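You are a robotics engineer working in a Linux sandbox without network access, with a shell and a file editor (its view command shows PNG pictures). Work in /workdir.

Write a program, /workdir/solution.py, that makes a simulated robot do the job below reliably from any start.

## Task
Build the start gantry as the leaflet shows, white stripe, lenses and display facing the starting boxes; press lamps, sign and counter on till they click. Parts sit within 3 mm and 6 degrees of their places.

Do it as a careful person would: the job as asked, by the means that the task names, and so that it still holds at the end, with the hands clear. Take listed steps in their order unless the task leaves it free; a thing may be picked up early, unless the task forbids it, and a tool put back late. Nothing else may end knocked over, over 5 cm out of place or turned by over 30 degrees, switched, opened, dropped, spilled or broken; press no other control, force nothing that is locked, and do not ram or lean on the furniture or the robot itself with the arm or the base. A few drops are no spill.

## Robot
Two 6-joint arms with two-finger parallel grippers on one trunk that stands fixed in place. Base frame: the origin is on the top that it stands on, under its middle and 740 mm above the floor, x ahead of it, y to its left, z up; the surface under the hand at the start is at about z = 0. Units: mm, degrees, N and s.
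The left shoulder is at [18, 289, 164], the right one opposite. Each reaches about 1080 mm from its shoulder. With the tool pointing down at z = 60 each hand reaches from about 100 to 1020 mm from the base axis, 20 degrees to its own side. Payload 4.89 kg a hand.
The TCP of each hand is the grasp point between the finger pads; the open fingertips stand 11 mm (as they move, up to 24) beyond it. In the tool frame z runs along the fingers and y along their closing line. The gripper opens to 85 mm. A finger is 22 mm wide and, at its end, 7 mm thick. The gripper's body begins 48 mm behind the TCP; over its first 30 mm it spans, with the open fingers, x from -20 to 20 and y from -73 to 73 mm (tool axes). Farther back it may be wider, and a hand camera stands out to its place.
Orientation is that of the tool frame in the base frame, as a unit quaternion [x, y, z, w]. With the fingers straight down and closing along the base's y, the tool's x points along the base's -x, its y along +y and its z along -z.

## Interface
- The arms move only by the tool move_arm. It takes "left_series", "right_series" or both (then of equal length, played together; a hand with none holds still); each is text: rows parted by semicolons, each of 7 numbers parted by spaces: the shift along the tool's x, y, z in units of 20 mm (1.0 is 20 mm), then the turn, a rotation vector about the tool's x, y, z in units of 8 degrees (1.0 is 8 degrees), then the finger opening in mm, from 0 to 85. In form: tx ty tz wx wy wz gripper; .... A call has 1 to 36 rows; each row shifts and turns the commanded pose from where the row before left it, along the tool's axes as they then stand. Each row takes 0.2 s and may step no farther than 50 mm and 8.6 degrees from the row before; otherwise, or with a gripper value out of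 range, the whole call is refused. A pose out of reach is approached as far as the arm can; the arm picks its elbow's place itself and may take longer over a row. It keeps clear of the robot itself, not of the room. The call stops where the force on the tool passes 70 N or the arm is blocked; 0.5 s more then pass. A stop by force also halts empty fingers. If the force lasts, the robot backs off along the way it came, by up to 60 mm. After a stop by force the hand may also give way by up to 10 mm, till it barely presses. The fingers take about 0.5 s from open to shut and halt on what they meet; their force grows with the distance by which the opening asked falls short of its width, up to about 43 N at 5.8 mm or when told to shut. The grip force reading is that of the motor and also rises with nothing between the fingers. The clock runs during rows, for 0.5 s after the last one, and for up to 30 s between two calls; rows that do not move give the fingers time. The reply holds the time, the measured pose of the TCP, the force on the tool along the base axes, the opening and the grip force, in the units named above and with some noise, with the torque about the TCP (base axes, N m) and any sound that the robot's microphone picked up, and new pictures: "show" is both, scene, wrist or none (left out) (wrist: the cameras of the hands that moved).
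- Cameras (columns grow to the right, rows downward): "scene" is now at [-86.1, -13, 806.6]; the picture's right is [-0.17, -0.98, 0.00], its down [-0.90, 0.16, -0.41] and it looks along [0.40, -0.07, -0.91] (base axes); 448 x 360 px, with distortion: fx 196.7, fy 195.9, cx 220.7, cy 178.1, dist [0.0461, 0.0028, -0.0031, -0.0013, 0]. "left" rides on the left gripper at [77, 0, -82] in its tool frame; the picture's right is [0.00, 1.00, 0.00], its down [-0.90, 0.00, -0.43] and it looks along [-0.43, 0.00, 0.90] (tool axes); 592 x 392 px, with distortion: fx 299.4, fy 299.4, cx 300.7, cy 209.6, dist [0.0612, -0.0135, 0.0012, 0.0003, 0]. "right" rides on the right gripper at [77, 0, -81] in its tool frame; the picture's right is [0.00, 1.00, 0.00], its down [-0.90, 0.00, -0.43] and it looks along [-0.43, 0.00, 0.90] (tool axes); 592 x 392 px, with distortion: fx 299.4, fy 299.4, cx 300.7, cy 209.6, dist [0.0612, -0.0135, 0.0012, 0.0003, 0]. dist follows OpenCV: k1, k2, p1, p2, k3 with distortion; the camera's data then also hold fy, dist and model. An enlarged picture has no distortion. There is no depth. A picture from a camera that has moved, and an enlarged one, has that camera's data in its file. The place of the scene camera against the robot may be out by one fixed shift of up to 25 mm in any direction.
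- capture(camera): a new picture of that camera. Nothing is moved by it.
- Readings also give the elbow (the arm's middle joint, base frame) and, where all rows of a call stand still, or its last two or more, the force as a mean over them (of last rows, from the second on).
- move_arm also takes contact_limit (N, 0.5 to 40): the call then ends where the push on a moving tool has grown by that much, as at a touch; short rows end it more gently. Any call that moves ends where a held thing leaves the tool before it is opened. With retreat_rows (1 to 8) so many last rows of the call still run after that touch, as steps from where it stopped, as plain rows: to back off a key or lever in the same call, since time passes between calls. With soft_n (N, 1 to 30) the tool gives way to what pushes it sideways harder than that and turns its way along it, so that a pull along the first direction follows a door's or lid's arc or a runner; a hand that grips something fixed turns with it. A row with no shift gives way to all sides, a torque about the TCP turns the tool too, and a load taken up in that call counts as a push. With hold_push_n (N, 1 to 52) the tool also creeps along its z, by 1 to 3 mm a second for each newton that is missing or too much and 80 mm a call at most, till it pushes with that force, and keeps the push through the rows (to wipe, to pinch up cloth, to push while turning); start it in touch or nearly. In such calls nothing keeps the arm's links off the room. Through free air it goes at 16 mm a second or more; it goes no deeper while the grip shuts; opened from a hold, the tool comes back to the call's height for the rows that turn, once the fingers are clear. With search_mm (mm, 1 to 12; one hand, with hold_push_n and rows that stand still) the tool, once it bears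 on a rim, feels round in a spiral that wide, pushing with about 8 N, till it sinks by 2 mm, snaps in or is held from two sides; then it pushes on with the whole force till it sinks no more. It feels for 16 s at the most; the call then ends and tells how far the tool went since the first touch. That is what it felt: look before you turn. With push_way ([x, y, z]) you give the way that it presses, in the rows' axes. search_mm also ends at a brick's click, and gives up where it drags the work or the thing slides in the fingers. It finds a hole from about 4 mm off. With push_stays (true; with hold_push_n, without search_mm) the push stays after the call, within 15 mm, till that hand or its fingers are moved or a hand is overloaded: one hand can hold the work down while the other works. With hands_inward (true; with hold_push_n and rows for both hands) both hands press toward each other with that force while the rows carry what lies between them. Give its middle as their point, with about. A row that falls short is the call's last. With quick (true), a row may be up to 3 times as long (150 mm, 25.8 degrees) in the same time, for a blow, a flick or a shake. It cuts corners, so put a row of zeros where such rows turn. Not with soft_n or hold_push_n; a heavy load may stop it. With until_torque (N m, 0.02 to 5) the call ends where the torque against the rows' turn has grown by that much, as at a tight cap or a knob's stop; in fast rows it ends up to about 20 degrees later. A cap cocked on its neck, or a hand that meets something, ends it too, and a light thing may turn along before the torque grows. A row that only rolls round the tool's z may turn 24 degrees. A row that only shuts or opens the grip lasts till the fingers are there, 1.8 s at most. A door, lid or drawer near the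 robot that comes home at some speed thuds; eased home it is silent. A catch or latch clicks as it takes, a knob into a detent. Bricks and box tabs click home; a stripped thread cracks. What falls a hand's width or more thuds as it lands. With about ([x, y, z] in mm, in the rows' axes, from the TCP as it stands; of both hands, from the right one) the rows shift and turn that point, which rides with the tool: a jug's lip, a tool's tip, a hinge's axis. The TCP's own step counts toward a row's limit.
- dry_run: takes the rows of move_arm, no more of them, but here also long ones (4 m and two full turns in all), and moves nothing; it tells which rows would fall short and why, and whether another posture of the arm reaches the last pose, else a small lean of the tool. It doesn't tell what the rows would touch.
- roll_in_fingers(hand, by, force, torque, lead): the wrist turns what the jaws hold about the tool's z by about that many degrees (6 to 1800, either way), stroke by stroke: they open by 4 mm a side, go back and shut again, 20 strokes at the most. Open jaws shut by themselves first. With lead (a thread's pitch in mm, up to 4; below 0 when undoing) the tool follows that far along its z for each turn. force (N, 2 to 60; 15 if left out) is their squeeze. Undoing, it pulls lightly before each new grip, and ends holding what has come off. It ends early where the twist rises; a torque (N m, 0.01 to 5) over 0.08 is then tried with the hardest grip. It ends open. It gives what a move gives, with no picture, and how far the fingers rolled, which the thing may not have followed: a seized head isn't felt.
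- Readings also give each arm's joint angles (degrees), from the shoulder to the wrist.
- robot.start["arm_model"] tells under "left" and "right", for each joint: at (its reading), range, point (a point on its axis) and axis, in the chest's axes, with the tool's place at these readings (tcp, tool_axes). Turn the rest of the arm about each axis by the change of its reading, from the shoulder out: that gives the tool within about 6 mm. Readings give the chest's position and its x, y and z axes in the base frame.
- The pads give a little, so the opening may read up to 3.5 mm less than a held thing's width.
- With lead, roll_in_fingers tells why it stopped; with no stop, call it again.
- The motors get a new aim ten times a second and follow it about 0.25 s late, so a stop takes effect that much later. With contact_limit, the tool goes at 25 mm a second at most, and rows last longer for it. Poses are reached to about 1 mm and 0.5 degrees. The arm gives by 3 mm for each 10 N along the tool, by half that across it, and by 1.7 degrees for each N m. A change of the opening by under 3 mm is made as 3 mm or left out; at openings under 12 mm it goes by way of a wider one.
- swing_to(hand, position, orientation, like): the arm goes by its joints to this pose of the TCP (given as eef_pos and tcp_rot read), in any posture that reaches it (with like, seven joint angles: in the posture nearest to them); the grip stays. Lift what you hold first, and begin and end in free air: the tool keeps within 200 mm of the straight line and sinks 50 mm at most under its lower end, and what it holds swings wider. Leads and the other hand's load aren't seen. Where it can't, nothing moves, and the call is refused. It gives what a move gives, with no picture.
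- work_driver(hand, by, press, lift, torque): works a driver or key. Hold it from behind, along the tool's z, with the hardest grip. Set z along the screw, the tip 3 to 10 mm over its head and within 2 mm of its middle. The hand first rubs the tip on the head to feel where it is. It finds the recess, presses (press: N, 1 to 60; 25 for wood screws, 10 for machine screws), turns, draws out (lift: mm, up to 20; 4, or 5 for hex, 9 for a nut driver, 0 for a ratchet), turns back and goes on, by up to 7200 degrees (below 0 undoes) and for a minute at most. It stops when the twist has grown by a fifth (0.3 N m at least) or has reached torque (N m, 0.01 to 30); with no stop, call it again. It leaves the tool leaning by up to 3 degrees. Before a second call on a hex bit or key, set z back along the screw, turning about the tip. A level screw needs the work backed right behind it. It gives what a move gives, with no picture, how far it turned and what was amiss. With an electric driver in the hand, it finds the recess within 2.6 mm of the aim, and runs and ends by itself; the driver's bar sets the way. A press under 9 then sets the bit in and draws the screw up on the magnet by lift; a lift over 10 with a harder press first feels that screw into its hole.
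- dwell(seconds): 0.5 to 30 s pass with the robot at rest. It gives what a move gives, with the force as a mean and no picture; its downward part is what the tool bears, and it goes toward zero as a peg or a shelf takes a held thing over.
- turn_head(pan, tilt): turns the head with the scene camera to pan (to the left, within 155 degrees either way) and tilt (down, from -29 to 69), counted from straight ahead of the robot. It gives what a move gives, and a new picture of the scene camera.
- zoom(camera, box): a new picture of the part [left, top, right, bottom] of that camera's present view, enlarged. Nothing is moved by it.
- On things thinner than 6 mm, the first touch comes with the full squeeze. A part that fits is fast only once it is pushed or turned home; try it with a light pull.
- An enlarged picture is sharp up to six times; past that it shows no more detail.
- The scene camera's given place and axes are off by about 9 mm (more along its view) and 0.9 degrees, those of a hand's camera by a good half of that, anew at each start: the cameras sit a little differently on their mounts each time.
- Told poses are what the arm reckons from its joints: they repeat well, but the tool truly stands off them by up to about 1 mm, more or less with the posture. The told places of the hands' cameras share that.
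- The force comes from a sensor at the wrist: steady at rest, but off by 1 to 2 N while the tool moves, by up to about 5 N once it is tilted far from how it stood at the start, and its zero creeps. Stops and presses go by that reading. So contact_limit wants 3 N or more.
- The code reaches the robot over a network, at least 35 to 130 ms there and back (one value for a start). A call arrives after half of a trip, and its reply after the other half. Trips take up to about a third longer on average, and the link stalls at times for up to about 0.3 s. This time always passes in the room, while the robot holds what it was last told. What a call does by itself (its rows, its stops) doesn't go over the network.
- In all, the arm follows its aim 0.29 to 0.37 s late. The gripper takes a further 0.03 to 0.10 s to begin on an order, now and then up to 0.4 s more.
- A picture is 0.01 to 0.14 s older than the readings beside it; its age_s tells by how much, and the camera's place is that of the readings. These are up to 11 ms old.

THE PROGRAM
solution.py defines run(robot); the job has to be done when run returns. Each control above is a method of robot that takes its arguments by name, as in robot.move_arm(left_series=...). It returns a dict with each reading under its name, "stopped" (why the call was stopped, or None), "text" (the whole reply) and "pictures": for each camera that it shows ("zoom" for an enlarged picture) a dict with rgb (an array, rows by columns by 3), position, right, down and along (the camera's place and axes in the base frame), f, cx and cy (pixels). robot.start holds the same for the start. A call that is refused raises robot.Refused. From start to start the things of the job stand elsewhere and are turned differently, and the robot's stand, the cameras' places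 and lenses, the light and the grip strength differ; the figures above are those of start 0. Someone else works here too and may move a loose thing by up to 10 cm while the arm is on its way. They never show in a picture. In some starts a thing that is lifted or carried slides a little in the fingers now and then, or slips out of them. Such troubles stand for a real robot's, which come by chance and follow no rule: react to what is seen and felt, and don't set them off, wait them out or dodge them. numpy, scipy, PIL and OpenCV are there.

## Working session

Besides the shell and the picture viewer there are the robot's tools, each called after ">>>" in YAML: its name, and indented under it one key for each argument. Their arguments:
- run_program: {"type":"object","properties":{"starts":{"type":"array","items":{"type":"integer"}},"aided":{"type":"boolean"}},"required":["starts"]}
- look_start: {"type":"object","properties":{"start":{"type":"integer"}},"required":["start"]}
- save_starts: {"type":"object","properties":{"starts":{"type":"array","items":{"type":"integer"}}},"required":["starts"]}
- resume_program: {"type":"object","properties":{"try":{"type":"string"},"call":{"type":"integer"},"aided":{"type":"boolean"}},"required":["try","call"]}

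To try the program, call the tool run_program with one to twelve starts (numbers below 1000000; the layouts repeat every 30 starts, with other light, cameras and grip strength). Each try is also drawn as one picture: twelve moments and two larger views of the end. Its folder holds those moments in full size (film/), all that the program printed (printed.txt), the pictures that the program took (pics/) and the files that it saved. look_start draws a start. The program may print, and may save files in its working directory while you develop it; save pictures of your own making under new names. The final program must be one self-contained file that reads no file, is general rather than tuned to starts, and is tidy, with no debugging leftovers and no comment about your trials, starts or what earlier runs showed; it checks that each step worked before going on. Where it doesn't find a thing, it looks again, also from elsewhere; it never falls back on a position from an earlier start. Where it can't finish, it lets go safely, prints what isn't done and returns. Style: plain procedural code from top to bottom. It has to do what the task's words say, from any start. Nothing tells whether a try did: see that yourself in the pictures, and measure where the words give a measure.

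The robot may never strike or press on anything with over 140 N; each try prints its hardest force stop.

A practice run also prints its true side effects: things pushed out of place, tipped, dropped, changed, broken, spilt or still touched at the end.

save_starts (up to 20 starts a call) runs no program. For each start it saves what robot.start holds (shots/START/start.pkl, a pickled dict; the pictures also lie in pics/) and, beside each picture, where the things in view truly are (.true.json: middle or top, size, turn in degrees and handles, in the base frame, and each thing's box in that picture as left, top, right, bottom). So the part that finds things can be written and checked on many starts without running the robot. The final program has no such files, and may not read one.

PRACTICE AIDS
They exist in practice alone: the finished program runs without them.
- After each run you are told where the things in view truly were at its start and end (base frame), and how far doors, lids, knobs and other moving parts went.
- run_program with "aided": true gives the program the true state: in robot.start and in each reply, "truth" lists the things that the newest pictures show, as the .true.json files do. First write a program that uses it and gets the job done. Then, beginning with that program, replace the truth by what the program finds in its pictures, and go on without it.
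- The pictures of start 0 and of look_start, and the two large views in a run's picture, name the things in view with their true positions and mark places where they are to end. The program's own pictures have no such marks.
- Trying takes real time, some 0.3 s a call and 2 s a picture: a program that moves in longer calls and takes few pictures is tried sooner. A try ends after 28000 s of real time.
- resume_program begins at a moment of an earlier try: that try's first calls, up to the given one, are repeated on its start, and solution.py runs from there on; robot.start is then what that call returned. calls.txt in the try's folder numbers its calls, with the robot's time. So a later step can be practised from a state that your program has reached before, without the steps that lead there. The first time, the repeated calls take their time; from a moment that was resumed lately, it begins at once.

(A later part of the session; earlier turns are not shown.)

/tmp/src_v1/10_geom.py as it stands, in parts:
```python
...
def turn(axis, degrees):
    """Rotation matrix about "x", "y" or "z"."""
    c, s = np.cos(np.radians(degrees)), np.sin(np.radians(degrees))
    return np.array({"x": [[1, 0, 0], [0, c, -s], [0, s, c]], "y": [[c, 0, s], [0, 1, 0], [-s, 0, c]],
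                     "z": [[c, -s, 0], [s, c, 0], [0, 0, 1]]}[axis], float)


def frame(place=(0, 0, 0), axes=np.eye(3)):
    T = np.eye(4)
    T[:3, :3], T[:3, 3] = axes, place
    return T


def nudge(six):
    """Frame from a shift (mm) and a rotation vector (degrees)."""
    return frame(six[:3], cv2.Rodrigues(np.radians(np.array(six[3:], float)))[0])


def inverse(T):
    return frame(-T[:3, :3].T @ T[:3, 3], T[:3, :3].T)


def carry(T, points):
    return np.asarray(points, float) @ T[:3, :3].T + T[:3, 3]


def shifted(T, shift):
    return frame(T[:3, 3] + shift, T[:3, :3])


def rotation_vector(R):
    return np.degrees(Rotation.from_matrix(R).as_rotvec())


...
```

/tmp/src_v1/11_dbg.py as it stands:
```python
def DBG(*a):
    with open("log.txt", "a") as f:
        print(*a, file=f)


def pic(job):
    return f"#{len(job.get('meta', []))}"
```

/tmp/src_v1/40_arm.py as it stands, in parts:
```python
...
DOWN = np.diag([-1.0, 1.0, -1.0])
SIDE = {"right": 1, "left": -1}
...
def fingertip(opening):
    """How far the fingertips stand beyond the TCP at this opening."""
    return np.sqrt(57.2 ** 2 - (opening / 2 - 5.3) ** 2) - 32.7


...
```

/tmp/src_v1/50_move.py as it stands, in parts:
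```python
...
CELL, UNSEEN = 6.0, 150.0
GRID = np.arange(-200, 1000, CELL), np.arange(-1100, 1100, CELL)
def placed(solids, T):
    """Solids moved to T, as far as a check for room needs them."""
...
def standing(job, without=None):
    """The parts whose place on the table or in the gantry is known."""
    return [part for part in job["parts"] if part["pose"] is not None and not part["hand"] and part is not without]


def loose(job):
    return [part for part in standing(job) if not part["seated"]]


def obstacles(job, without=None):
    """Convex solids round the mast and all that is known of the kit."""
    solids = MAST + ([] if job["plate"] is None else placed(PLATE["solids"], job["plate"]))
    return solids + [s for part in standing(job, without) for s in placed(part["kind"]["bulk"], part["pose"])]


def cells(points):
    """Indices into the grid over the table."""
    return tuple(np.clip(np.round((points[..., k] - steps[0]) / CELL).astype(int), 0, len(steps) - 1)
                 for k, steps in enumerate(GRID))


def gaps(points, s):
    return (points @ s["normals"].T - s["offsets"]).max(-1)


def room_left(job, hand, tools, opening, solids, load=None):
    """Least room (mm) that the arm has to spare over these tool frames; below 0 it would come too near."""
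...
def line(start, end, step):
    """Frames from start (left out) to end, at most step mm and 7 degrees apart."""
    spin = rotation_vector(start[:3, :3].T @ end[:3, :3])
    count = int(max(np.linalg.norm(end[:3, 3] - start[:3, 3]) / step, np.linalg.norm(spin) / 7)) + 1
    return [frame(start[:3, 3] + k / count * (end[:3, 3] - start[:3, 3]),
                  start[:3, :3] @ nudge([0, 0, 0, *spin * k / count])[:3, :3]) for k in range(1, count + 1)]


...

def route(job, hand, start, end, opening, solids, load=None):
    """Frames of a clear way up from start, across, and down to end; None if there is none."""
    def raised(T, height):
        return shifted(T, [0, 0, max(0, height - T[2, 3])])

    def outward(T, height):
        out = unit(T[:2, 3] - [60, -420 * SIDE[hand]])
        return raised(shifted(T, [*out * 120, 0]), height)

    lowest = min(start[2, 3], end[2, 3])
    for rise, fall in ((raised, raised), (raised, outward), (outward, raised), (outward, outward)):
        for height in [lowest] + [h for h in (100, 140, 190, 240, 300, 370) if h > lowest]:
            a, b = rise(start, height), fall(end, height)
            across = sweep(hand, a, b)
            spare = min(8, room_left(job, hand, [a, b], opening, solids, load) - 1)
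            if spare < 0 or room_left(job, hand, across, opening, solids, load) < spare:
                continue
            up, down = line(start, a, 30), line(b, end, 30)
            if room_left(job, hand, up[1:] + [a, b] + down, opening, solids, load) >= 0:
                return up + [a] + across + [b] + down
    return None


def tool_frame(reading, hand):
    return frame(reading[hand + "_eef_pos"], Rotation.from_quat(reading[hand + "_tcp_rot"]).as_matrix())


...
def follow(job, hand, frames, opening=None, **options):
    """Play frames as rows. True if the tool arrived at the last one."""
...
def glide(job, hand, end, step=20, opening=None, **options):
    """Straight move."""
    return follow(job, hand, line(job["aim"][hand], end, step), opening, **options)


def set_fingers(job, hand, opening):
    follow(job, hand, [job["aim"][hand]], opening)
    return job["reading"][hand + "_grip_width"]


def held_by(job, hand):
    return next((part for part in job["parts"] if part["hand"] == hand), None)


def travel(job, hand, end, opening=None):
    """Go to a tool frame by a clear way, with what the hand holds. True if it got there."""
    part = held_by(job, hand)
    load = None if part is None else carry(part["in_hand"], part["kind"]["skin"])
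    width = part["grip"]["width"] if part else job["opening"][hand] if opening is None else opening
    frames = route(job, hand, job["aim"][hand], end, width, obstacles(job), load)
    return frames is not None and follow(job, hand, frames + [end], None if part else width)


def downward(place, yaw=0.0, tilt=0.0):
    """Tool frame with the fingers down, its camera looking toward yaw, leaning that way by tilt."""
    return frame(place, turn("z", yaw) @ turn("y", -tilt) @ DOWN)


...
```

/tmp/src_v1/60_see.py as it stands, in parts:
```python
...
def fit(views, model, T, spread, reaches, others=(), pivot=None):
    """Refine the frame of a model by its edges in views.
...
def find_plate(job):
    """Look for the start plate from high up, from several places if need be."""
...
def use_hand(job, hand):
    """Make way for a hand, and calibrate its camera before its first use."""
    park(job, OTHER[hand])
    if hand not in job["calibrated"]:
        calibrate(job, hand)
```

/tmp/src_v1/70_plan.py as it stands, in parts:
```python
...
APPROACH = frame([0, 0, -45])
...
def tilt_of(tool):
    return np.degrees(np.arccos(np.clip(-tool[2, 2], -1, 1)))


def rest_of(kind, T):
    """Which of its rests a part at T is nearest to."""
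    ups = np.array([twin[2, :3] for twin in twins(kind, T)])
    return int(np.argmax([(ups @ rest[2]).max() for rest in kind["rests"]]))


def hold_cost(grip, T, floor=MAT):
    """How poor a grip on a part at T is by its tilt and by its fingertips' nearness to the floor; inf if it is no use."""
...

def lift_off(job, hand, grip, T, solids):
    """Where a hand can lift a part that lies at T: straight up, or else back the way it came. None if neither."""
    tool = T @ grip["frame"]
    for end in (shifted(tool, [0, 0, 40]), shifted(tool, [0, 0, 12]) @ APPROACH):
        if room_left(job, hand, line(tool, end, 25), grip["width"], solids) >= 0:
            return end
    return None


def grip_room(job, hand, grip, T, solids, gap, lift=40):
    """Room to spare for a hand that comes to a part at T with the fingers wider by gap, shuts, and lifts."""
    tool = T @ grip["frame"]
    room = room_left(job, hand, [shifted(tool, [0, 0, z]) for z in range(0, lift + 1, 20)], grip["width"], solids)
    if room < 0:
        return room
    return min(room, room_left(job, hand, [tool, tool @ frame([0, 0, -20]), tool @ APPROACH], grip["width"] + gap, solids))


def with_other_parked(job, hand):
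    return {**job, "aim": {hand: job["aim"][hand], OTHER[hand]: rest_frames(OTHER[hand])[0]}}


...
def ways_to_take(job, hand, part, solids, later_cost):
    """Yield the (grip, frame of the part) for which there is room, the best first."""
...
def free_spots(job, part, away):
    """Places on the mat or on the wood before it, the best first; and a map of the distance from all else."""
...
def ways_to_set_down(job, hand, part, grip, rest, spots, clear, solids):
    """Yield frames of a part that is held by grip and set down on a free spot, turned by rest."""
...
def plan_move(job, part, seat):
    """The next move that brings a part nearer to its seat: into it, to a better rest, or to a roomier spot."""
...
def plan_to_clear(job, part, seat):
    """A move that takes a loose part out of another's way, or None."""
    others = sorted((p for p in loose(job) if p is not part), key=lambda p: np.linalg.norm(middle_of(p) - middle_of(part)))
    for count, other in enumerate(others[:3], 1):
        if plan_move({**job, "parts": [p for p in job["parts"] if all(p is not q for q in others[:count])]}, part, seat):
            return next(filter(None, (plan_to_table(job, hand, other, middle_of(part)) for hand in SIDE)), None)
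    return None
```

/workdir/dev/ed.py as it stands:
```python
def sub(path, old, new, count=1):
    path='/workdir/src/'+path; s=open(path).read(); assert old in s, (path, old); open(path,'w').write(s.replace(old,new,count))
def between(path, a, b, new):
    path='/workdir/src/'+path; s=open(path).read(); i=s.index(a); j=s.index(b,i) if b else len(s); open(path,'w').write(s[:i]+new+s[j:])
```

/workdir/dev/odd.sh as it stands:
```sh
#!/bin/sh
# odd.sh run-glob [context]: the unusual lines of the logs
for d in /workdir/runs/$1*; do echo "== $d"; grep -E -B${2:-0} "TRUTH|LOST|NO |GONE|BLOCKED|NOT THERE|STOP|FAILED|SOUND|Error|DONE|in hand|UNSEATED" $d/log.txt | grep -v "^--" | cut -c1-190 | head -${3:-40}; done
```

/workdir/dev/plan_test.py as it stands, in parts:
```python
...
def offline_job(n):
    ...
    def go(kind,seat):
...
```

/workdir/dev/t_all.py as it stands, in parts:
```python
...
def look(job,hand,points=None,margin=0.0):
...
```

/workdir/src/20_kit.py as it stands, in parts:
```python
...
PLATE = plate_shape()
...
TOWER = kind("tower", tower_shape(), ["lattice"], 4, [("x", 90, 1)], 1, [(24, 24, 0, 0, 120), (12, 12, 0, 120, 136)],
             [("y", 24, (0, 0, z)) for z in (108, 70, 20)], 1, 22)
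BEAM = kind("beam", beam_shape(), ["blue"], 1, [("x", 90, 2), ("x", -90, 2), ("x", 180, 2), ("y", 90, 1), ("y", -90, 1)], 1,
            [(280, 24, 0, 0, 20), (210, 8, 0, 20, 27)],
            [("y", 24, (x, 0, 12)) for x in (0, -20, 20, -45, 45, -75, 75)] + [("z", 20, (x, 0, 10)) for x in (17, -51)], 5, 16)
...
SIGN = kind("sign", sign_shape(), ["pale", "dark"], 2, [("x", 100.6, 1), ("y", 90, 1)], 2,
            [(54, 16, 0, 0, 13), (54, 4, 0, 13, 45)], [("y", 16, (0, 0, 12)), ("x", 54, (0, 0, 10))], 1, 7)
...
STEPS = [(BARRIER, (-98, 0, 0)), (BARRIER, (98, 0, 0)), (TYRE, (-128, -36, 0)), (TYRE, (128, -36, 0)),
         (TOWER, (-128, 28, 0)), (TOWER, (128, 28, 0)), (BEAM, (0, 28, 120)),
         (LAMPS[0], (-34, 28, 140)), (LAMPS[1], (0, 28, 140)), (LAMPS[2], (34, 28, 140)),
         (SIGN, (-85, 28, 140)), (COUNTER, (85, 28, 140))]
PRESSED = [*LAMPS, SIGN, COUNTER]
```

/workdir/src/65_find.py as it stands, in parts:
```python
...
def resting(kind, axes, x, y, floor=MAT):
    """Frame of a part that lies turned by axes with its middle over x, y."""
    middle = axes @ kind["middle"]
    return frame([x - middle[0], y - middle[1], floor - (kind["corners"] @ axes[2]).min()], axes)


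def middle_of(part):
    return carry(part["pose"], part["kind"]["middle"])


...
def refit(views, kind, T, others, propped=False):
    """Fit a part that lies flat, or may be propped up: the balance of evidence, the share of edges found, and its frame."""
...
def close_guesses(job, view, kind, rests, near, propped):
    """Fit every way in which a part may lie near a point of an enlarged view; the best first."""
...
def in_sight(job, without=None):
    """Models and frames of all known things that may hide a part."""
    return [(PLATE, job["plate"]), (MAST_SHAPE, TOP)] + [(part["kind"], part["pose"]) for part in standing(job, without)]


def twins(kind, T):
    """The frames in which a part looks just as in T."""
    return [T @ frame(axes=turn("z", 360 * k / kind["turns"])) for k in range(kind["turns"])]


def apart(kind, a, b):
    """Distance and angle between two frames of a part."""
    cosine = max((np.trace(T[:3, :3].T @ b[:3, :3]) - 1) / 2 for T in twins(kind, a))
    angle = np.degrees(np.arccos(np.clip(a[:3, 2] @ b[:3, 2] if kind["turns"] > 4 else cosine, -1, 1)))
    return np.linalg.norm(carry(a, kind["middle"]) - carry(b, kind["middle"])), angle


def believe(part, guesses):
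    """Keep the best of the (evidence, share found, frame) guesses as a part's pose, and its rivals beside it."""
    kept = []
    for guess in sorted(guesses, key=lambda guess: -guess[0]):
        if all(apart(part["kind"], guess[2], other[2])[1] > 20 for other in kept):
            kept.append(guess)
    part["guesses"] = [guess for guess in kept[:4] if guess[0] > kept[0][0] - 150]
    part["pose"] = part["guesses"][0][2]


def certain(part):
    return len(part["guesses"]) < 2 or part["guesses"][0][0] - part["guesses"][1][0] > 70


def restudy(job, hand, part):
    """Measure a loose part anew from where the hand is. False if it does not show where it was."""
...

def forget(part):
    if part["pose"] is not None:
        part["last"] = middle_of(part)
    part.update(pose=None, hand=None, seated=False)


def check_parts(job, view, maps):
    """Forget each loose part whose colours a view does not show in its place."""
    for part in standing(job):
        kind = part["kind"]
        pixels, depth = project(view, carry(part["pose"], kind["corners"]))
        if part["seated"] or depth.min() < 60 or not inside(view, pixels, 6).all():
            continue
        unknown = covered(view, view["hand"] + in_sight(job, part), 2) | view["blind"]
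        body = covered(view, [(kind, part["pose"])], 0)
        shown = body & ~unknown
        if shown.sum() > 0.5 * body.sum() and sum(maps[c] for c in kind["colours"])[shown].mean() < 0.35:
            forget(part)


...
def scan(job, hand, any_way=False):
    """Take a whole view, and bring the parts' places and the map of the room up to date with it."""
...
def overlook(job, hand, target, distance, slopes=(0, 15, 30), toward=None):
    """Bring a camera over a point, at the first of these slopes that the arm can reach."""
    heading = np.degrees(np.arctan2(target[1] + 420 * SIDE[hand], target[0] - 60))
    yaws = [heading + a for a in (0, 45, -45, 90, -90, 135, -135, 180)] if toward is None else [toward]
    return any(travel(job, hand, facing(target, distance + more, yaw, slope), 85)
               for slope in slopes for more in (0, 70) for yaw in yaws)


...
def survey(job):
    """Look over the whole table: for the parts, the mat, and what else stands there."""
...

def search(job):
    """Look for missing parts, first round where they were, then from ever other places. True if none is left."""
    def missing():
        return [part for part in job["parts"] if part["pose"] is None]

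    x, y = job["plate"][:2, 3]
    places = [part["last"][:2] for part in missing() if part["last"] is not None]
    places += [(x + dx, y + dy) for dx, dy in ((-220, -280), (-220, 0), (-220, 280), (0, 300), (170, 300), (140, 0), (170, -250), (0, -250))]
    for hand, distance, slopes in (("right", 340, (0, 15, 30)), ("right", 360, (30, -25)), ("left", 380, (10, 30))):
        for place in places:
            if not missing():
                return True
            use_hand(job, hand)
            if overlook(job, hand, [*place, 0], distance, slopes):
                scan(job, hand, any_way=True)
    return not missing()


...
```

```bash
cd /workdir; python3 - <<'E'
exec(open('/workdir/dev/ed.py').read())
F='65_find.py'
between(F,'def forget','def check_parts','''def forget(part, fallen=False):
    if part["pose"] is not None:
        part["last"] = middle_of(part)
    part.update(pose=None, hand=None, seated=False, fallen=part["fallen"] or fallen)


''')
between(F,'def search',None,'''def missing_parts(job):
    return [part for part in job["parts"] if part["pose"] is None]


def search(job):
    """Look for missing parts, first round where they were, then from ever other places. True if none is left."""
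    x, y = job["plate"][:2, 3]
    places = [part["last"][:2] for part in missing_parts(job) if part["last"] is not None]
    places += [(x + dx, y + dy) for dx, dy in ((-220, -280), (-220, 0), (-220, 280), (0, 300), (170, 300), (140, 0),
                                               (170, -250), (0, -250), (0, 0))]
    for hand, distance, slopes in (("right", 340, (0, 15, 30)), ("right", 330, (35, -25)), ("left", 380, (10, 30))):
        for place in places:
            if not missing_parts(job):
                return True
            use_hand(job, hand)
            if overlook(job, hand, [*place, 0], distance, slopes):
                scan(job, hand, any_way=True)
        for part in missing_parts(job):
            forget(part, fallen=True)
    return not missing_parts(job)


def look_aslant(job, hand, part, toward):
    """Bring a camera to look at a part slantwise, toward a heading."""
    return (overlook(job, hand, middle_of(part), 250, (40, 28), toward)
            or overlook(job, hand, middle_of(part), 250, (-22,), toward + 180))


def study_fallen(job, hand, part):
    """Measure a part that may lie anyhow, propped on something too, in views from several sides."""
    kind, views, guesses = part["kind"], [], part["guesses"]
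    others = {**job, "parts": [p for p in job["parts"] if p is not part]}
    for toward in (0, 120, 240, 60, 300):
        if len(views) < 3 and look_aslant(job, hand, part, toward):
            views.append(look(job, hand, carry(part["pose"], kind["corners"]), 18))
            guesses = guesses + close_guesses(others, views[-1], kind, kind["rests"], middle_of(part), True)[:5]
    fits = [refit(views, kind, T, in_sight(others), True) for _, _, T in guesses]
    if views:
        believe(part, fits)
        DBG("  fallen", pic(job), len(views), [(int(g[0]), round(g[1], 2), rest_of(kind, g[2])) for g in part["guesses"]], middle_of(part).round(1), part["pose"][2, :3].round(2))
    if part["guesses"][0][1] < 0.5:
        forget(part)


def inspect(job, hand, part):
    """Look at a loose part from near by, and from its ends till it is clear which way round it lies."""
    if overlook(job, hand, middle_of(part), 300):
        scan(job, hand)
        if part["pose"] is None or not (part["fallen"] or restudy(job, hand, part)):
            forget(part)
            scan(job, hand, any_way=True)
    if part["pose"] is not None and part["fallen"]:
        study_fallen(job, hand, part)
    for angle in (0, 180, 50, 230, -50, 130):
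        if part["pose"] is None or certain(part):
            break
        way = part["pose"][:3, 2] if abs(part["pose"][2, 2]) < 0.7 else part["pose"][:3, 1]
        if look_aslant(job, hand, part, np.degrees(np.arctan2(way[1], way[0])) + angle):
            restudy(job, hand, part)
    return part["pose"] is not None
''')

M='50_move.py'
sub(M,'''def route(job, hand, start, end, opening, solids, load=None):
    """Frames of a clear way up from start, across, and down to end; None if there is none."""''','''def route(job, hand, start, end, opening, solids, load=None, least=0):
    """Frames of a clear way up from start, across at the least height or over it, and down to end; or None."""''')
sub(M,'lowest = min(start[2, 3], end[2, 3])','lowest = max(least, min(start[2, 3], end[2, 3]))')
between(M,'def travel','def downward','''def fingers_met(job, hand):
    return job["reading"][hand + "_grip_width"] < 1


def travel(job, hand, end, opening=None):
    """Go to a tool frame by a clear way, with what the hand holds. True if it got there."""
    part, solids = held_by(job, hand), obstacles(job)
    load = None if part is None else carry(part["in_hand"], part["kind"]["skin"])
    width = part["width"] if part else job["opening"][hand] if opening is None else opening
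    if room_left(job, hand, [end], width, solids, load) < 0:
        return False
    for least in (0, 200, 280):
        start = job["aim"][hand]
        frames = route(job, hand, start, end, width, solids, load, least)
        if frames is None and room_left(job, hand, [start], width, solids, load) < 2:
            DBG("BACK OFF", hand, start[:3, 3].round())
            glide(job, hand, shifted(start, [0, 0, 25]) @ frame([0, 0, -20]), 8, contact_limit=12)
            frames = route(job, hand, job["aim"][hand], end, width, solids, load, least)
        if frames is None or part and fingers_met(job, hand):
            return False
        if follow(job, hand, frames + [end], None if part else width):
            return True
    return False


''')
sub(M,'''def tool_frame(reading, hand):''','''def tool_frame(reading, hand):''')

P='70_plan.py'
sub(P,'''    return min(room, room_left(job, hand, [tool, tool @ frame([0, 0, -20]), tool @ APPROACH], grip["width"] + gap, solids))''','''    return min(room, room_left(job, hand, [tool, tool @ frame([0, 0, -20]), tool @ APPROACH], grip["width"] + gap, solids))''')
s=open('/workdir/src/'+P).read()
s+='''

def plan_to_drag(job, part):
    """Where the shut fingertips can bear on a part that no grip gets at, and a shift that frees it; or None."""
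    kind, solids, job = part["kind"], obstacles(job, part), with_other_parked(job, "right")
    skin, bulk = carry(part["pose"], kind["skin"]), placed(kind["bulk"], part["pose"])
    plumb = middle_of(part) + np.outer(np.arange(80, -20, -0.5), [0, 0, 1])
    top = plumb[np.argmax(np.min([gaps(plumb, s) for s in bulk], 0) < 0)]
    tools = [downward(top, yaw, tilt) @ frame([-11 * (tilt > 0), 0, -fingertip(0)])
             for tilt in (0, 15, 30, 45, 55) for yaw in range(0, 360, 20)]
    tools = [tool for tool in tools if room_left(job, "right", [tool, tool @ APPROACH], 0, solids) >= 0]
    for distance, heading in itertools.product((90, 60, 30), range(0, 360, 20)):
        shift = turn("z", heading) @ [distance, 0, 0]
        track = np.vstack([skin + share * shift for share in (0.25, 0.5, 0.75, 1)])
        if job["near"][cells(track)].max() > job["near"][cells(skin)].max() or any(gaps(track, s).min() < 4 for s in solids):
            continue
        moved = {**part, "pose": shifted(part["pose"], shift)}
        for tool in tools if next(ways_to_take(job, "right", moved, solids, lambda grip: 0), None) else []:
            end = shifted(tool, shift)
            if room_left(job, "right", line(tool, end, 20) + [end @ APPROACH], 0, solids) >= 0:
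                return tool, shift
    return None
'''
open('/workdir/src/'+P,'w').write(s)
E
cat > src/80_work.py <<'E'


# ---------------------------------------------------------------- handling parts

def tool_now(job, hand):
    return tool_frame(job["reading"], hand)


def present_grip(part):
    return {"frame": inverse(part["in_hand"]), "width": part["width"]}


def let_go(job, part, gap=12):
    """Open the fingers and draw them back."""
    hand = part["hand"]
    set_fingers(job, hand, part["width"] + gap)
    part["hand"] = None
    glide(job, hand, job["aim"][hand] @ APPROACH)


def still_held(job, part):
    """Check by the fingers' opening that a part is in the hand; if it has dropped out, forget where it is."""
    hand = part["hand"]
    if hand is None:
        return False
    part["pose"] = tool_now(job, hand) @ part["in_hand"]
    if not fingers_met(job, hand):
        return True
    DBG("LOST", part["kind"]["name"], middle_of(part).round(), job["reading"]["text"].split("\n")[-1][:60])
    let_go(job, part)
    forget(part, fallen=True)
    return False


def lay_down(job, part):
    """Lower a part that hangs in the fingers anyhow onto a free spot, and let go when it touches."""
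    hand, height = part["hand"], 2 * part["kind"]["radius"] + 20
    DBG("LAY DOWN", part["kind"]["name"])
    spots, clear = free_spots(job, part, None)
    spots.sort(key=lambda spot: -min(clear[cells(np.array(spot))], part["kind"]["radius"] + 45))
    ends = [downward([x, y, min(height, 150)], yaw) for x, y, _ in spots[:30] for yaw in range(0, 360, 45)]
    for end in ends:
        low = frame([*end[:2, 3], 30], end[:3, :3])
        if fingers_met(job, hand) or room_left(job, hand, [low], 85, obstacles(job)) >= 0 and travel(job, hand, end):
            break
    if still_held(job, part):
        glide(job, hand, shifted(job["aim"][hand], [0, 0, 27 - job["aim"][hand][2, 3]]), 4, contact_limit=4)
    if still_held(job, part):
        let_go(job, part, 24)
        forget(part, fallen=True)


def measure_in_hand(job, part):
    """Find how a part sits between the fingers, where it may have slid or turned. If that is unclear, lay it down."""
    if not still_held(job, part):
        return False
    kind, hand = part["kind"], part["hand"]
    corners = np.clip(carry(part["in_hand"], kind["corners"]), [-150, -60, -20], [60, 60, 200])
    view = look(job, hand, carry(tool_now(job, hand), corners), 14)
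    tool = view["tool"]
    pivot = tool @ frame([0, 0, fingertip(part["width"]) - 10])

    def attempt(x, z, angle, reaches):
        start = pivot @ nudge([x, 0, z, 0, angle, 0]) @ inverse(pivot) @ tool @ part["in_hand"]
        T, found, matches = fit([view], kind, start, [2, 0.5, 1, 0.4, 3, 0.4], reaches, pivot=pivot)
        return sum((2 * m["hit"] - 1).sum() for m in matches), found, T

    best = attempt(0, 0, 0, (2, 1.3, 0.9, 0.7))
    first = best[1]
    for enough, angles in ((0.8, (0, -8, 8, -18, 18)), (0.6, (-28, 28, -40, 40, -55, 55))):
        if best[1] < enough:
            slides = itertools.product((0, -5, 5, -10, 10), (0, 5, 10, -5), angles)
            slid = max((attempt(*slide, (3.5, 2, 1.2, 0.7)) for slide in slides), key=lambda guess: guess[0])
            best = slid if slid[1] > best[1] + 0.06 else best
    change = inverse(pivot) @ best[2] @ inverse(tool @ part["in_hand"]) @ pivot
    if best[1] < 0.62 or np.linalg.norm(change[:3, 3]) > 1.5 or np.linalg.norm(rotation_vector(change[:3, :3])) > 2.5: DBG("  in hand", kind["name"], pic(job), round(first, 2), round(best[1], 2), change[:3, 3].round(1), rotation_vector(change[:3, :3]).round(1), job["reading"][hand + "_grip_width"])
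    if best[1] > 0.5 and abs(job["reading"][hand + "_grip_width"] - part["width"]) < 4.5:
        part["in_hand"] = inverse(tool) @ best[2]
    else:
        lay_down(job, part)
    return still_held(job, part)


def take(job, plan):
    """Grip a part as planned and lift it. False if it is not in the hand then."""
    hand, part, grip = plan["hand"], plan["part"], plan["grip"]
    kind, before, tool = part["kind"], part["pose"], plan["from"] @ grip["frame"]
    if not travel(job, hand, tool @ APPROACH, grip["width"] + 16):
        DBG("NO WAY to take", kind["name"])
        part["failed"].append(tool)
        return False
    if not restudy(job, hand, part):
        DBG("GONE", kind["name"], pic(job))
        part["failed"].append(tool)
        forget(part)
        return False
    T = max(twins(kind, part["pose"]), key=lambda twin: np.trace(twin[:3, :3].T @ plan["from"][:3, :3]))
    distance, angle = apart(kind, before, T)
    tool, solids = T @ grip["frame"], obstacles(job, part)
    DBG("take", kind["name"], hand[0], pic(job), middle_of(part).round(), round(part["guesses"][0][1], 2), round(distance, 1), round(angle, 1), "tilt", round(tilt_of(tool)), "seat" if plan["seat"] else "")
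    if distance > 5 or angle > 9:
        return False
    part["failed"].append(tool)
    lifted = lift_off(job, hand, grip, T, solids, -2)
    if lifted is None or grip_room(job, hand, grip, T, solids, 16, 0) < -2:
        DBG("NO ROOM")
        return False
    glide(job, hand, tool @ frame([0, 0, -35]))
    if not glide(job, hand, tool, 9, contact_limit=9) and np.linalg.norm(tool_now(job, hand)[:3, 3] - tool[:3, 3]) > 3:
        DBG("BLOCKED", tool_now(job, hand)[:3, 3] - tool[:3, 3], job["reading"]["text"].split("\n")[-1][:200])
        glide(job, hand, tool @ APPROACH)
        return False
    off = inverse(tool_now(job, hand)) @ tool
    part.update(hand=hand, width=grip["width"], fallen=False,
                in_hand=nudge([off[0, 3], 0, off[2, 3], 0, rotation_vector(off[:3, :3])[1], 0]) @ inverse(grip["frame"]))
    if abs(set_fingers(job, hand, 0) - grip["width"]) > 4:
        DBG("MISSED", kind["name"], job["reading"][hand + "_grip_width"])
        let_go(job, part, 16)
        forget(part, fallen=True)
        return False
    follow(job, hand, [shifted(tool, [0, 0, 6])] + line(shifted(tool, [0, 0, 6]), lifted, 10))
    return measure_in_hand(job, part)


def drag(job, part):
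    """Slide a part that no grip can get at into the open, under the shut fingertips. False if there is no way."""
    use_hand(job, "right")
    plan = plan_to_drag(job, part)
    if plan is None or not travel(job, "right", plan[0] @ APPROACH, 0):
        return False
    tool, shift = plan
    glide(job, "right", shifted(tool, [0, 0, 8]), 9, contact_limit=6)
    glide(job, "right", shifted(tool, [0, 0, -5]), 2, contact_limit=4)
    pressed = shifted(job["aim"]["right"], [0, 0, -1.5])
    DBG("DRAG", part["kind"]["name"], (pressed - tool)[:3, 3].round(1), shift.round(), "tilt", round(tilt_of(tool)))
    follow(job, "right", [pressed] + line(pressed, shifted(pressed, shift), 6))
    DBG("  ", job["reading"]["right_ft_force"])
    glide(job, "right", shifted(job["aim"]["right"], [0, 0, 8]), 8)
    glide(job, "right", job["aim"]["right"] @ APPROACH)
    part["pose"] = shifted(part["pose"], shift)
    forget(part)
    return True


def move_held(job, part, T, height, step, **options):
    """Move a held part straight to a height over T."""
    return glide(job, part["hand"], shifted(T, [0, 0, height]) @ inverse(part["in_hand"]), step, **options)


def bring_over(job, part, T, height):
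    """Carry a held part till it hovers over T with room to go on, watching how it sits in the hand."""
    hand = part["hand"]
    for _ in range(4):
        before = part["in_hand"]
        if grip_room(job, hand, present_grip(part), T, obstacles(job), 10) < -3:
            DBG("NO ROOM over")
            return False
        arrived = travel(job, hand, shifted(T, [0, 0, 42]) @ inverse(before)) and move_held(job, part, T, height, 10, contact_limit=10)
        if not measure_in_hand(job, part):
            return False
        distance, angle = apart(part["kind"], before, part["in_hand"])
        if distance < 2.5 and angle < 3:
            if not arrived: DBG("NO WAY over")
            return arrived
        glide(job, hand, shifted(job["aim"][hand], [0, 0, 20]), 10)
    return False


def set_down(job, part, T):
    """Lower a held part till the table bears it at T, and let go. If something is in the way, it stays held."""
    hand = part["hand"]
    if not bring_over(job, part, T, 20):
        return
    if move_held(job, part, T, 8, 6, contact_limit=6):
        move_held(job, part, T, -3, 2, contact_limit=4)
    if not still_held(job, part):
        return
    DBG("  set down", (part["pose"][:3, 3] - T[:3, 3]).round(1), T[:3, 3].round(), "tilt", round(tilt_of(job["aim"][hand])))
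    if part["pose"][2, 3] > T[2, 3] + 5:
        DBG("NO FLOOR")
        move_held(job, part, T, 42, 10)
        return
    let_go(job, part)
    believe(part, [(0, 1, T)])
    if not restudy(job, hand, part):
        DBG("NOT THERE", pic(job))
        forget(part, fallen=True)


def put_aside(job, part, away):
    """Set a held part down far from a point, in the best rest that the grip allows."""
    hand, kind = part["hand"], part["kind"]
    DBG("ASIDE", kind["name"])
    spots, clear = free_spots(job, part, away)
    rests = [twin for k in np.argsort(kind["ranks"]) for twin in twins(kind, resting(kind, kind["rests"][k], 0, 0))
             if hold_cost(present_grip(part), twin) < np.inf]
    ends = (T for rest in rests for T in ways_to_set_down(job, hand, part, present_grip(part), rest[:3, :3],
                                                          spots[:60], clear, obstacles(job)))
    for T in itertools.islice(ends, 0, 60, 20):
        if part["hand"]:
            set_down(job, part, T)
    if part["hand"]:
        lay_down(job, part)


def push_home(job, part, seat):
    """Lower a held part onto its pegs. True if it is down, and has clicked if it is one that clicks."""
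    hand, kind = part["hand"], part["kind"]

    def left_over():
        return (tool_now(job, hand) @ part["in_hand"])[2, 3] - seat[2, 3]

    def is_home():
        return "snap" in job["heard"] if any(kind is k for k in PRESSED) else left_over() < 2

    def note(what):
        DBG("  ", what, ((tool_now(job, hand) @ part["in_hand"])[:3, 3] - seat[:3, 3]).round(1), job["reading"][hand + "_ft_force"][2], "snap" * ("snap" in job["heard"]))

    job["heard"] = ""
    move_held(job, part, seat, kind["peg"] + 2, 5)
    move_held(job, part, seat, -2, 3, contact_limit=14)
    note("lower")
    if left_over() > kind["peg"] - 3.2 and not fingers_met(job, hand):
        down = job["aim"][hand][:3, :3].T @ [0, 0, -1]
        follow(job, hand, [job["aim"][hand]] * 8, hold_push_n=12, search_mm=4, push_way=down.round(4).tolist())
        job["aim"][hand] = tool_now(job, hand)
        note("SEARCH")
    for force in (16, 36):
        if not is_home() and not fingers_met(job, hand):
            glide(job, hand, shifted(job["aim"][hand], [0, 0, -left_over() - 0.4 * force]), 2, contact_limit=force)
            note(f"press {force}")
    job["aim"][hand] = tool_now(job, hand)
    set_fingers(job, hand, 0)
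    note("rest")
    return still_held(job, part) and is_home()


def sits_in_place(job, hand, part):
    """Whether a part shows in its seat, from where the hand is or from other sides."""
    kind, seat = part["kind"], part["pose"]
    for toward in (None, 0, 60, -60, 180):
        view = look(job, hand, carry(seat, kind["corners"]), 10) if toward is None or look_aslant(job, hand, part, toward) else None
        if view:
            T, found, _ = fit([view], kind, seat, [1] * 6, (2.5, 1.5, 1, 0.8), in_sight(job, part))
            distance, angle = apart(kind, T, seat)
            DBG("  seated", pic(job), round(found, 2), round(distance, 1), round(angle, 1))
            if found > 0.55 and distance < 2.6 and angle < 5:
                return True
    return False


def seen_seat(job, part, seat):
    """A seat as the camera sees it on the plate or the beam just under the hand; None if these do not show."""
    kind = part["kind"]
    beam = next(p for p in job["parts"] if p["kind"] is BEAM)
    model, place = (BEAM, beam["pose"]) if beam["seated"] else (PLATE, job["plate"])
    view = look(job, part["hand"])
    others = [(p["kind"], p["pose"]) for p in standing(job) if p["kind"] is not model] + [(kind, view["tool"] @ part["in_hand"])]
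    T, found, _ = fit([view], model, place, [1, 1, 0.5, 0.1, 0.1, 0.3], (2.5, 1.5, 1, 0.8), others, pivot=frame(seat[:3, 3]))
    seen = T @ inverse(place) @ seat
    DBG("  support", pic(job), round(found, 2), (seen[:3, 3] - seat[:3, 3]).round(1), rotation_vector(seen[:3, :3] @ seat[:3, :3].T).round(1)[2])
    return frame([*seen[:2, 3], seat[2, 3]], seat[:3, :3]) if found > 0.45 and apart(kind, seen, seat)[0] < 3 else None


def follow_plate(job):
    """Find the plate anew, and take what is built on it along. Gives the change."""
    before = job["plate"]
    find_plate(job)
    change = job["plate"] @ inverse(before)
    DBG("PLATE", (job["plate"] - before)[:3, 3].round(1))
    if np.linalg.norm(carry(change @ before, PLATE["corners"]) - carry(before, PLATE["corners"]), axis=1).max() < 2:
        job["plate"], change = before, np.eye(4)
    for part in standing(job):
        if part["seated"]:
            part["pose"] = change @ part["pose"]
    return change


def put_in_place(job, part, seat):
    """Fit a held part into its seat and let go; where that fails, it is still held or lost."""
    hand, kind, doubted = part["hand"], part["kind"], False
    for _ in range(3):
        if not bring_over(job, part, seat, kind["peg"] + 10):
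            return
        aim = seen_seat(job, part, seat)
        if aim is None and not doubted:
            seat, doubted = follow_plate(job) @ seat, True
            use_hand(job, hand)
        elif push_home(job, part, seat if aim is None else aim):
            let_go(job, part, 10)
            part.update(pose=seat, seated=True)
            if not sits_in_place(job, hand, part):
                DBG("UNSEATED")
                forget(part, fallen=True)
            return
        elif part["hand"]:
            glide(job, hand, shifted(job["aim"][hand], [0, 0, 25]), 8)
        if not still_held(job, part):
            return


def carry_out(job, plan):
    """Make one planned move. Where the part cannot go where it should, it is put aside."""
    part = plan["part"]
    use_hand(job, plan["hand"])
    if take(job, plan):
        (put_in_place if plan["seat"] else set_down)(job, part, plan["to"])
    if part["hand"]:
        put_aside(job, part, plan["to"][:3, 3])


def bring(job, kind, place=None):
    """Bring a loose part of a kind to its place on the plate; with no place, stand it upright. True if that is done."""
    for _ in range(14):
        seat = None if place is None else job["plate"] @ frame(place)
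        search(job)
        parts = [part for part in loose(job) if part["kind"] is kind]
        if not parts:
            break
        part = parts[0] if seat is None else min(parts, key=lambda p: np.linalg.norm(middle_of(p) - seat[:3, 3]) - 1e3 * p["fallen"])
        if seat is None and rest_of(kind, part["pose"]) == 0:
            return True
        use_hand(job, "right")
        if not inspect(job, "right", part) or missing_parts(job) and search(job) or seat is None and rest_of(kind, part["pose"]) == 0:
            continue
        plan = plan_move(job, part, seat) or seat is not None and plan_to_clear(job, part, seat)
        if plan:
            carry_out(job, plan)
        elif not drag(job, part):
            DBG("NO PLAN", kind["name"], middle_of(part).round())
            break
        if part["seated"]:
            return True
    return False


def new_job(robot):
    job = {"robot": robot, "reading": robot.start, "heard": "", "plate": None, "mat": None, "calibrated": [], "mount": {},
           "aim": {hand: tool_frame(robot.start, hand) for hand in SIDE}, "opening": dict.fromkeys(SIDE, 85),
           "error": dict.fromkeys(SIDE, np.eye(4)), "gains": dict.fromkeys(SIDE, np.ones(3)),
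           "parts": [{"kind": kind, "pose": None, "last": None, "hand": None, "seated": False, "fallen": False, "failed": []}
                     for kind, _ in STEPS]}
    for name in ("heights", "near", "round"):
        job[name] = np.full([len(steps) for steps in GRID], UNSEEN, np.float32)
    for hand in SIDE:
        shot = robot.start["pictures"][hand]
        axes = Rotation.from_matrix(np.array([shot["right"], shot["down"], shot["along"]]).T).as_matrix()
        job["mount"][hand] = inverse(job["aim"][hand]) @ frame(shot["position"], axes)
    return job


def build(job):
    for hand in SIDE:
        glide(job, hand, shifted(job["aim"][hand], [0, 0, max(0, 370 - job["aim"][hand][2, 3])]), 40)
    find_plate(job)
    use_hand(job, "right")
    survey(job)
    for kind, place in STEPS:
        if kind is TOWER or kind is BEAM:
            for small in PRESSED:
                bring(job, small)
        if not bring(job, kind, place):
            raise RuntimeError(f"a {kind['name']} is not in its place")
E
python3 - <<'E'
exec(open('/workdir/dev/ed.py').read())
P='70_plan.py'
sub(P,'def lift_off(job, hand, grip, T, solids):','def lift_off(job, hand, grip, T, solids, room=0):')
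sub(P,'grip["width"], solids) >= 0:\n            return end','grip["width"], solids) >= room:\n            return end')
E
cat > dev/f2.py <<'E'
import sys; sys.argv=sys.argv[:1]
exec(open('/workdir/dev/plan_test.py').read().split("def one")[0])
job=offline_job(4); part=[p for p in job['parts'] if p['kind'] is SIGN][0]; t0=time.time()
print(job['mat'],part['pose'].round(2)); p=plan_to_drag(job,part); print(p,time.time()-t0, p and tilt_of(p[0]))
E
python3 dev/f2.py; dev/build.sh dev/t_all.py
```

```text
(np.float64(196.0), np.float64(538.0), np.float64(-614.0), np.float64(64.0)) [[   0.33    0.17    0.93  126.09]
 [   0.95   -0.06   -0.32 -495.8 ]
 [   0.      0.98   -0.18   10.25]
 [   0.      0.      0.      1.  ]]
(array([[   0.54,   -0.64,   -0.54,  154.18],
       [  -0.45,   -0.77,    0.45, -509.02],
       [  -0.71,    0.  ,   -0.71,   33.04],
       [   0.  ,    0.  ,    0.  ,    1.  ]]), array([-45.  , -77.94,   0.  ])) 0.6272079944610596 45.0
```

```bash
cd /workdir; python3 - <<'E'
exec(open('/workdir/dev/ed.py').read())
F='65_find.py'
between(F,'def missing_parts','def look_aslant','''def search(job, kind):
    """Look for missing parts round where they were, then from ever other places: longest for those of a kind."""
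    def wanted():
        return [p for p in job["parts"] if p["pose"] is None and (p["kind"] is kind or not p["sought"])]

    x, y = job["plate"][:2, 3]
    places = [part["last"][:2] for part in wanted() if part["last"] is not None]
    places += [(x + dx, y + dy) for dx, dy in ((0, 0), (-220, -280), (-220, 0), (-220, 280), (0, 300), (170, 300),
                                               (140, 0), (170, -250), (0, -250))]
    for hand, distance, slopes in (("right", 340, (0, 15, 30)), ("right", 330, (35, -25)), ("left", 380, (10, 30))):
        for place in places:
            if not wanted():
                return
            use_hand(job, hand)
            if overlook(job, hand, [*place, 0], distance, slopes):
                scan(job, hand, any_way=True)
        for part in wanted():
            part.update(fallen=True, sought=True)


''')
sub(F,'''    part["pose"] = part["guesses"][0][2]''','''    part.update(pose=part["guesses"][0][2], sought=False)''')
W='80_work.py'
sub(W,'''        search(job)
        parts =''','''        search(job, kind)
        parts =''')
sub(W,'''        if not inspect(job, "right", part) or missing_parts(job) and search(job) or seat is None and rest_of(kind, part["pose"]) == 0:
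            continue
''','''        inspect(job, "right", part)
        search(job, None)
        if part["pose"] is None or seat is None and rest_of(kind, part["pose"]) == 0:
            continue
''')
sub(W,'''"fallen": False, "failed": []}
                     for kind''','''"fallen": False,
                      "sought": False, "failed": []} for kind''')
sub(F,'''            restudy(job, hand, part)
    return part["pose"] is not None
''','''            restudy(job, hand, part)
''')
P='70_plan.py'
sub(P,'''        if job["near"][cells(track)].max() > job["near"][cells(skin)].max() or any(gaps(track, s).min() < 4 for s in solids):
            continue''','''        if (job["near"][cells(track)].max() > job["near"][cells(skin)].max() or any(gaps(track, s).min() < 4 for s in solids)
                or ((skin + shift)[:, :2] < [40, job["mat"][2]]).any()):
            continue''')
E
python3 dev/f2.py | tail -1; dev/build.sh dev/t_all.py; sed -i 's/TRUTH|LOST|NO |GONE|BLOCKED|NOT THERE|STOP|FAILED|SOUND|Error|DONE|in hand|UNSEATED/TRUTH|LOST|NO |GONE|BLOCKED|NOT THERE|STOP|FAILED|SOUND|Error|DONE|in hand|UNSEATED|MISSED|DRAG|ASIDE|LAY DOWN|PLATE|SEARCH|BACK OFF|fallen|DROP/' dev/odd.sh
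```

```text
       [   0.  ,    0.  ,    0.  ,    1.  ]]), array([-45.  , -77.94,   0.  ])) 0.6720113754272461 45.0
```

>>> run_program:
  starts: [0,4,2,9]
  aided: true

```text
start 0: the program ran to its end; ended at 1656 s after 644 calls; force stops 0; side effects: gantry sign is still touched; picture: runs/016_start0/film.png
truly, at the start (base frame, mm): striped barrier middle [587.0, 94.0, 15.0], turned -142.0 degrees; tyre stack middle [435.0, 18.0, 17.0], turned -164.0 degrees; lattice tower middle [392.0, 99.0, 70.0], turned -69.0 degrees; striped barrier middle [470.0, -168.0, 17.0], turned 19.0 degrees; tyre stack middle [457.0, -297.0, 17.0], turned 177.0 degrees; lattice tower middle [482.0, -373.0, 70.0], turned -118.0 degrees; blue gantry beam middle [156.0, -200.0, 15.0], turned -37.0 degrees; red start lamp middle [233.0, 66.0, 13.0], turned -54.0 degrees; yellow start lamp middle [239.0, -32.0, 13.0], turned -4.0 degrees; green start lamp middle [474.0, -84.0, 13.0], turned -170.0 degrees; chequered sign middle [402.0, -395.0, 8.0], turned -96.0 degrees; purple lap counter middle [475.0, -440.0, 11.0], turned -170.0 degrees; gantry leaflet middle [664.0, -184.0, 133.0], turned -91.0 degrees; teal body shell middle [359.0, 290.0, 24.0], turned -93.0 degrees; start plate middle [365.0, -175.0, 19.0], turned -90.0 degrees; red top deck middle [445.0, 400.0, 14.0], turned -90.0 degrees
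truly, at the end (base frame, mm): striped barrier middle [365.0, -273.0, 29.0], turned -90.0 degrees; tyre stack middle [329.0, -47.0, 29.0], turned -97.0 degrees; lattice tower middle [393.0, -47.0, 82.0], turned -90.0 degrees; striped barrier middle [365.0, -77.0, 29.0], turned 90.0 degrees; tyre stack middle [329.0, -303.0, 29.0], turned 108.0 degrees; lattice tower middle [393.0, -303.0, 82.0], turned -90.0 degrees; blue gantry beam middle [394.0, -174.0, 148.0], turned -90.0 degrees; red start lamp middle [392.0, -140.0, 168.0], turned -90.0 degrees; yellow start lamp middle [392.0, -174.0, 168.0], turned -90.0 degrees; green start lamp middle [392.0, -209.0, 168.0], turned -90.0 degrees; chequered sign middle [315.0, -206.0, 357.0], turned -120.0 degrees; purple lap counter middle [220.0, -19.0, 18.0], turned 30.0 degrees; white-spoked kit wheel middle [313.0, 650.0, 19.0], turned 0.0 degrees; yellow battery middle [315.0, 740.0, 8.0], turned -94.0 degrees; white-spoked kit wheel middle [269.0, 650.0, 19.0], turned 0.0 degrees; wheel rack middle [290.0, 650.0, 7.0], turned -90.0 degrees

start 4: the program ran to its end; ended at 636 s after 389 calls; force stops 0; side effects: none; picture: runs/016_start4/film.png
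truly, at the start (base frame, mm): striped barrier middle [100.0, -211.0, 15.0], turned -123.0 degrees; tyre stack middle [460.0, -213.0, 17.0], turned 167.0 degrees; lattice tower middle [442.0, 10.0, 70.0], turned -99.0 degrees; striped barrier middle [414.0, -511.0, 17.0], turned -178.0 degrees; tyre stack middle [497.0, -367.0, 17.0], turned 77.0 degrees; lattice tower middle [479.0, -573.0, 70.0], turned -68.0 degrees; blue gantry beam middle [272.0, -326.0, 16.0], turned -90.0 degrees; red start lamp middle [433.0, 107.0, 13.0], turned 46.0 degrees; yellow start lamp middle [230.0, -94.0, 13.0], turned -160.0 degrees; green start lamp middle [374.0, -21.0, 13.0], turned -4.0 degrees; chequered sign middle [147.0, -503.0, 6.0], turned 71.0 degrees; purple lap counter middle [509.0, -276.0, 11.0], turned 130.0 degrees; gantry leaflet middle [665.0, -288.0, 133.0], turned -90.0 degrees; start plate middle [365.0, -275.0, 19.0], turned -90.0 degrees; teal body shell middle [359.0, 190.0, 24.0], turned -93.0 degrees; red top deck middle [445.0, 300.0, 14.0], turned -90.0 degrees
truly, at the end (base frame, mm): tyre stack middle [329.0, -147.0, 29.0], turned -103.0 degrees; lattice tower middle [393.0, -147.0, 82.0], turned -90.0 degrees; striped barrier middle [365.0, -373.0, 29.0], turned -90.0 degrees; tyre stack middle [329.0, -403.0, 29.0], turned 2.0 degrees; lattice tower middle [393.0, -403.0, 82.0], turned 0.0 degrees; blue gantry beam middle [393.0, -275.0, 148.0], turned -90.0 degrees; red start lamp middle [391.0, -241.0, 168.0], turned -90.0 degrees; green start lamp middle [391.0, -309.0, 168.0], turned -90.0 degrees; chequered sign middle [147.0, -503.0, 6.0], turned 71.0 degrees; purple lap counter middle [369.0, -530.0, 18.0], turned -61.0 degrees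; start plate middle [365.0, -275.0, 19.0], turned -90.0 degrees; orange kit motor middle [455.0, 553.0, 10.0], turned -84.0 degrees; kit chassis middle [355.0, 425.0, 70.0], turned -90.0 degrees

start 2: the program ran to its end; ended at 764 s after 482 calls; force stops 0; side effects: none; picture: runs/016_start2/film.png
truly, at the start (base frame, mm): striped barrier middle [509.0, 74.0, 17.0], turned 87.0 degrees; tyre stack middle [376.0, -3.0, 17.0], turned 80.0 degrees; lattice tower middle [505.0, -102.0, 70.0], turned -78.0 degrees; striped barrier middle [508.0, -238.0, 17.0], turned -32.0 degrees; tyre stack middle [253.0, -477.0, 17.0], turned -121.0 degrees; lattice tower middle [379.0, -475.0, 70.0], turned -119.0 degrees; blue gantry beam middle [202.0, -80.0, 16.0], turned 178.0 degrees; red start lamp middle [256.0, 2.0, 13.0], turned 121.0 degrees; yellow start lamp middle [142.0, -297.0, 11.0], turned -145.0 degrees; green start lamp middle [236.0, -219.0, 13.0], turned -62.0 degrees; chequered sign middle [233.0, -395.0, 8.0], turned -27.0 degrees; purple lap counter middle [182.0, -543.0, 11.0], turned -105.0 degrees; gantry leaflet middle [665.0, -268.0, 133.0], turned -90.0 degrees; teal body shell middle [359.0, 190.0, 24.0], turned -93.0 degrees; start plate middle [365.0, -275.0, 19.0], turned -90.0 degrees
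truly, at the end (base frame, mm): striped barrier middle [365.0, -373.0, 29.0], turned 90.0 degrees; tyre stack middle [329.0, -147.0, 29.0], turned 145.0 degrees; lattice tower middle [393.0, -147.0, 82.0], turned -90.0 degrees; striped barrier middle [365.0, -177.0, 29.0], turned -90.0 degrees; tyre stack middle [330.0, -403.0, 29.0], turned 165.0 degrees; lattice tower middle [393.0, -403.0, 82.0], turned -90.0 degrees; blue gantry beam middle [393.0, -274.0, 148.0], turned -90.0 degrees; red start lamp middle [391.0, -240.0, 168.0], turned -90.0 degrees; yellow start lamp middle [391.0, -274.0, 168.0], turned -90.0 degrees; green start lamp middle [392.0, -308.0, 168.0], turned -90.0 degrees; chequered sign middle [393.0, -189.0, 177.0], turned -90.0 degrees; purple lap counter middle [394.0, -359.0, 170.0], turned -90.0 degrees; start plate middle [365.0, -275.0, 19.0], turned -90.0 degrees; gantry leaflet middle [665.0, -268.0, 133.0], turned -90.0 degrees; orange kit motor middle [455.0, 553.0, 10.0], turned -84.0 degrees; kit chassis middle [355.0, 425.0, 70.0], turned -90.0 degrees

start 9: the program ran to its end; ended at 817 s after 471 calls; force stops 0; side effects: none; picture: runs/016_start9/film.png
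truly, at the start (base frame, mm): striped barrier middle [484.0, -413.0, 17.0], turned -34.0 degrees; tyre stack middle [472.0, -320.0, 17.0], turned 156.0 degrees; lattice tower middle [381.0, -181.0, 70.0], turned -60.0 degrees; striped barrier middle [613.0, -651.0, 15.0], turned 91.0 degrees; lattice tower middle [406.0, -614.0, 70.0], turned -65.0 degrees; blue gantry beam middle [177.0, -369.0, 15.0], turned -83.0 degrees; red start lamp middle [478.0, -129.0, 13.0], turned 85.0 degrees; yellow start lamp middle [146.0, -144.0, 11.0], turned -11.0 degrees; green start lamp middle [251.0, -291.0, 13.0], turned -145.0 degrees; chequered sign middle [260.0, -694.0, 8.0], turned -24.0 degrees; purple lap counter middle [251.0, -612.0, 11.0], turned 167.0 degrees; teal body shell middle [359.0, 90.0, 24.0], turned -93.0 degrees; start plate middle [365.0, -375.0, 19.0], turned -90.0 degrees; gold thumb nut middle [375.0, 172.0, 8.0], turned -90.0 degrees; red top deck middle [445.0, 200.0, 14.0], turned -90.0 degrees; deck rest middle [445.0, 200.0, 8.0], turned -90.0 degrees
truly, at the end (base frame, mm): striped barrier middle [365.0, -277.0, 29.0], turned -90.0 degrees; tyre stack middle [329.0, -247.0, 29.0], turned -100.0 degrees; lattice tower middle [393.0, -247.0, 82.0], turned -90.0 degrees; striped barrier middle [365.0, -473.0, 29.0], turned 90.0 degrees; tyre stack middle [329.0, -503.0, 29.0], turned 70.0 degrees; lattice tower middle [393.0, -503.0, 82.0], turned 0.0 degrees; blue gantry beam middle [393.0, -375.0, 148.0], turned -90.0 degrees; red start lamp middle [391.0, -341.0, 168.0], turned -90.0 degrees; yellow start lamp middle [391.0, -375.0, 168.0], turned -90.0 degrees; green start lamp middle [391.0, -409.0, 168.0], turned -90.0 degrees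; chequered sign middle [393.0, -290.0, 177.0], turned -90.0 degrees; purple lap counter middle [393.0, -460.0, 170.0], turned -90.0 degrees; start plate middle [365.0, -375.0, 19.0], turned -90.0 degrees; gantry leaflet middle [664.0, -375.0, 133.0], turned -90.0 degrees; blue steering servo middle [450.0, 530.0, 9.0], turned -98.0 degrees; green speed controller middle [385.0, 530.0, 8.0], turned -85.0 degrees
```

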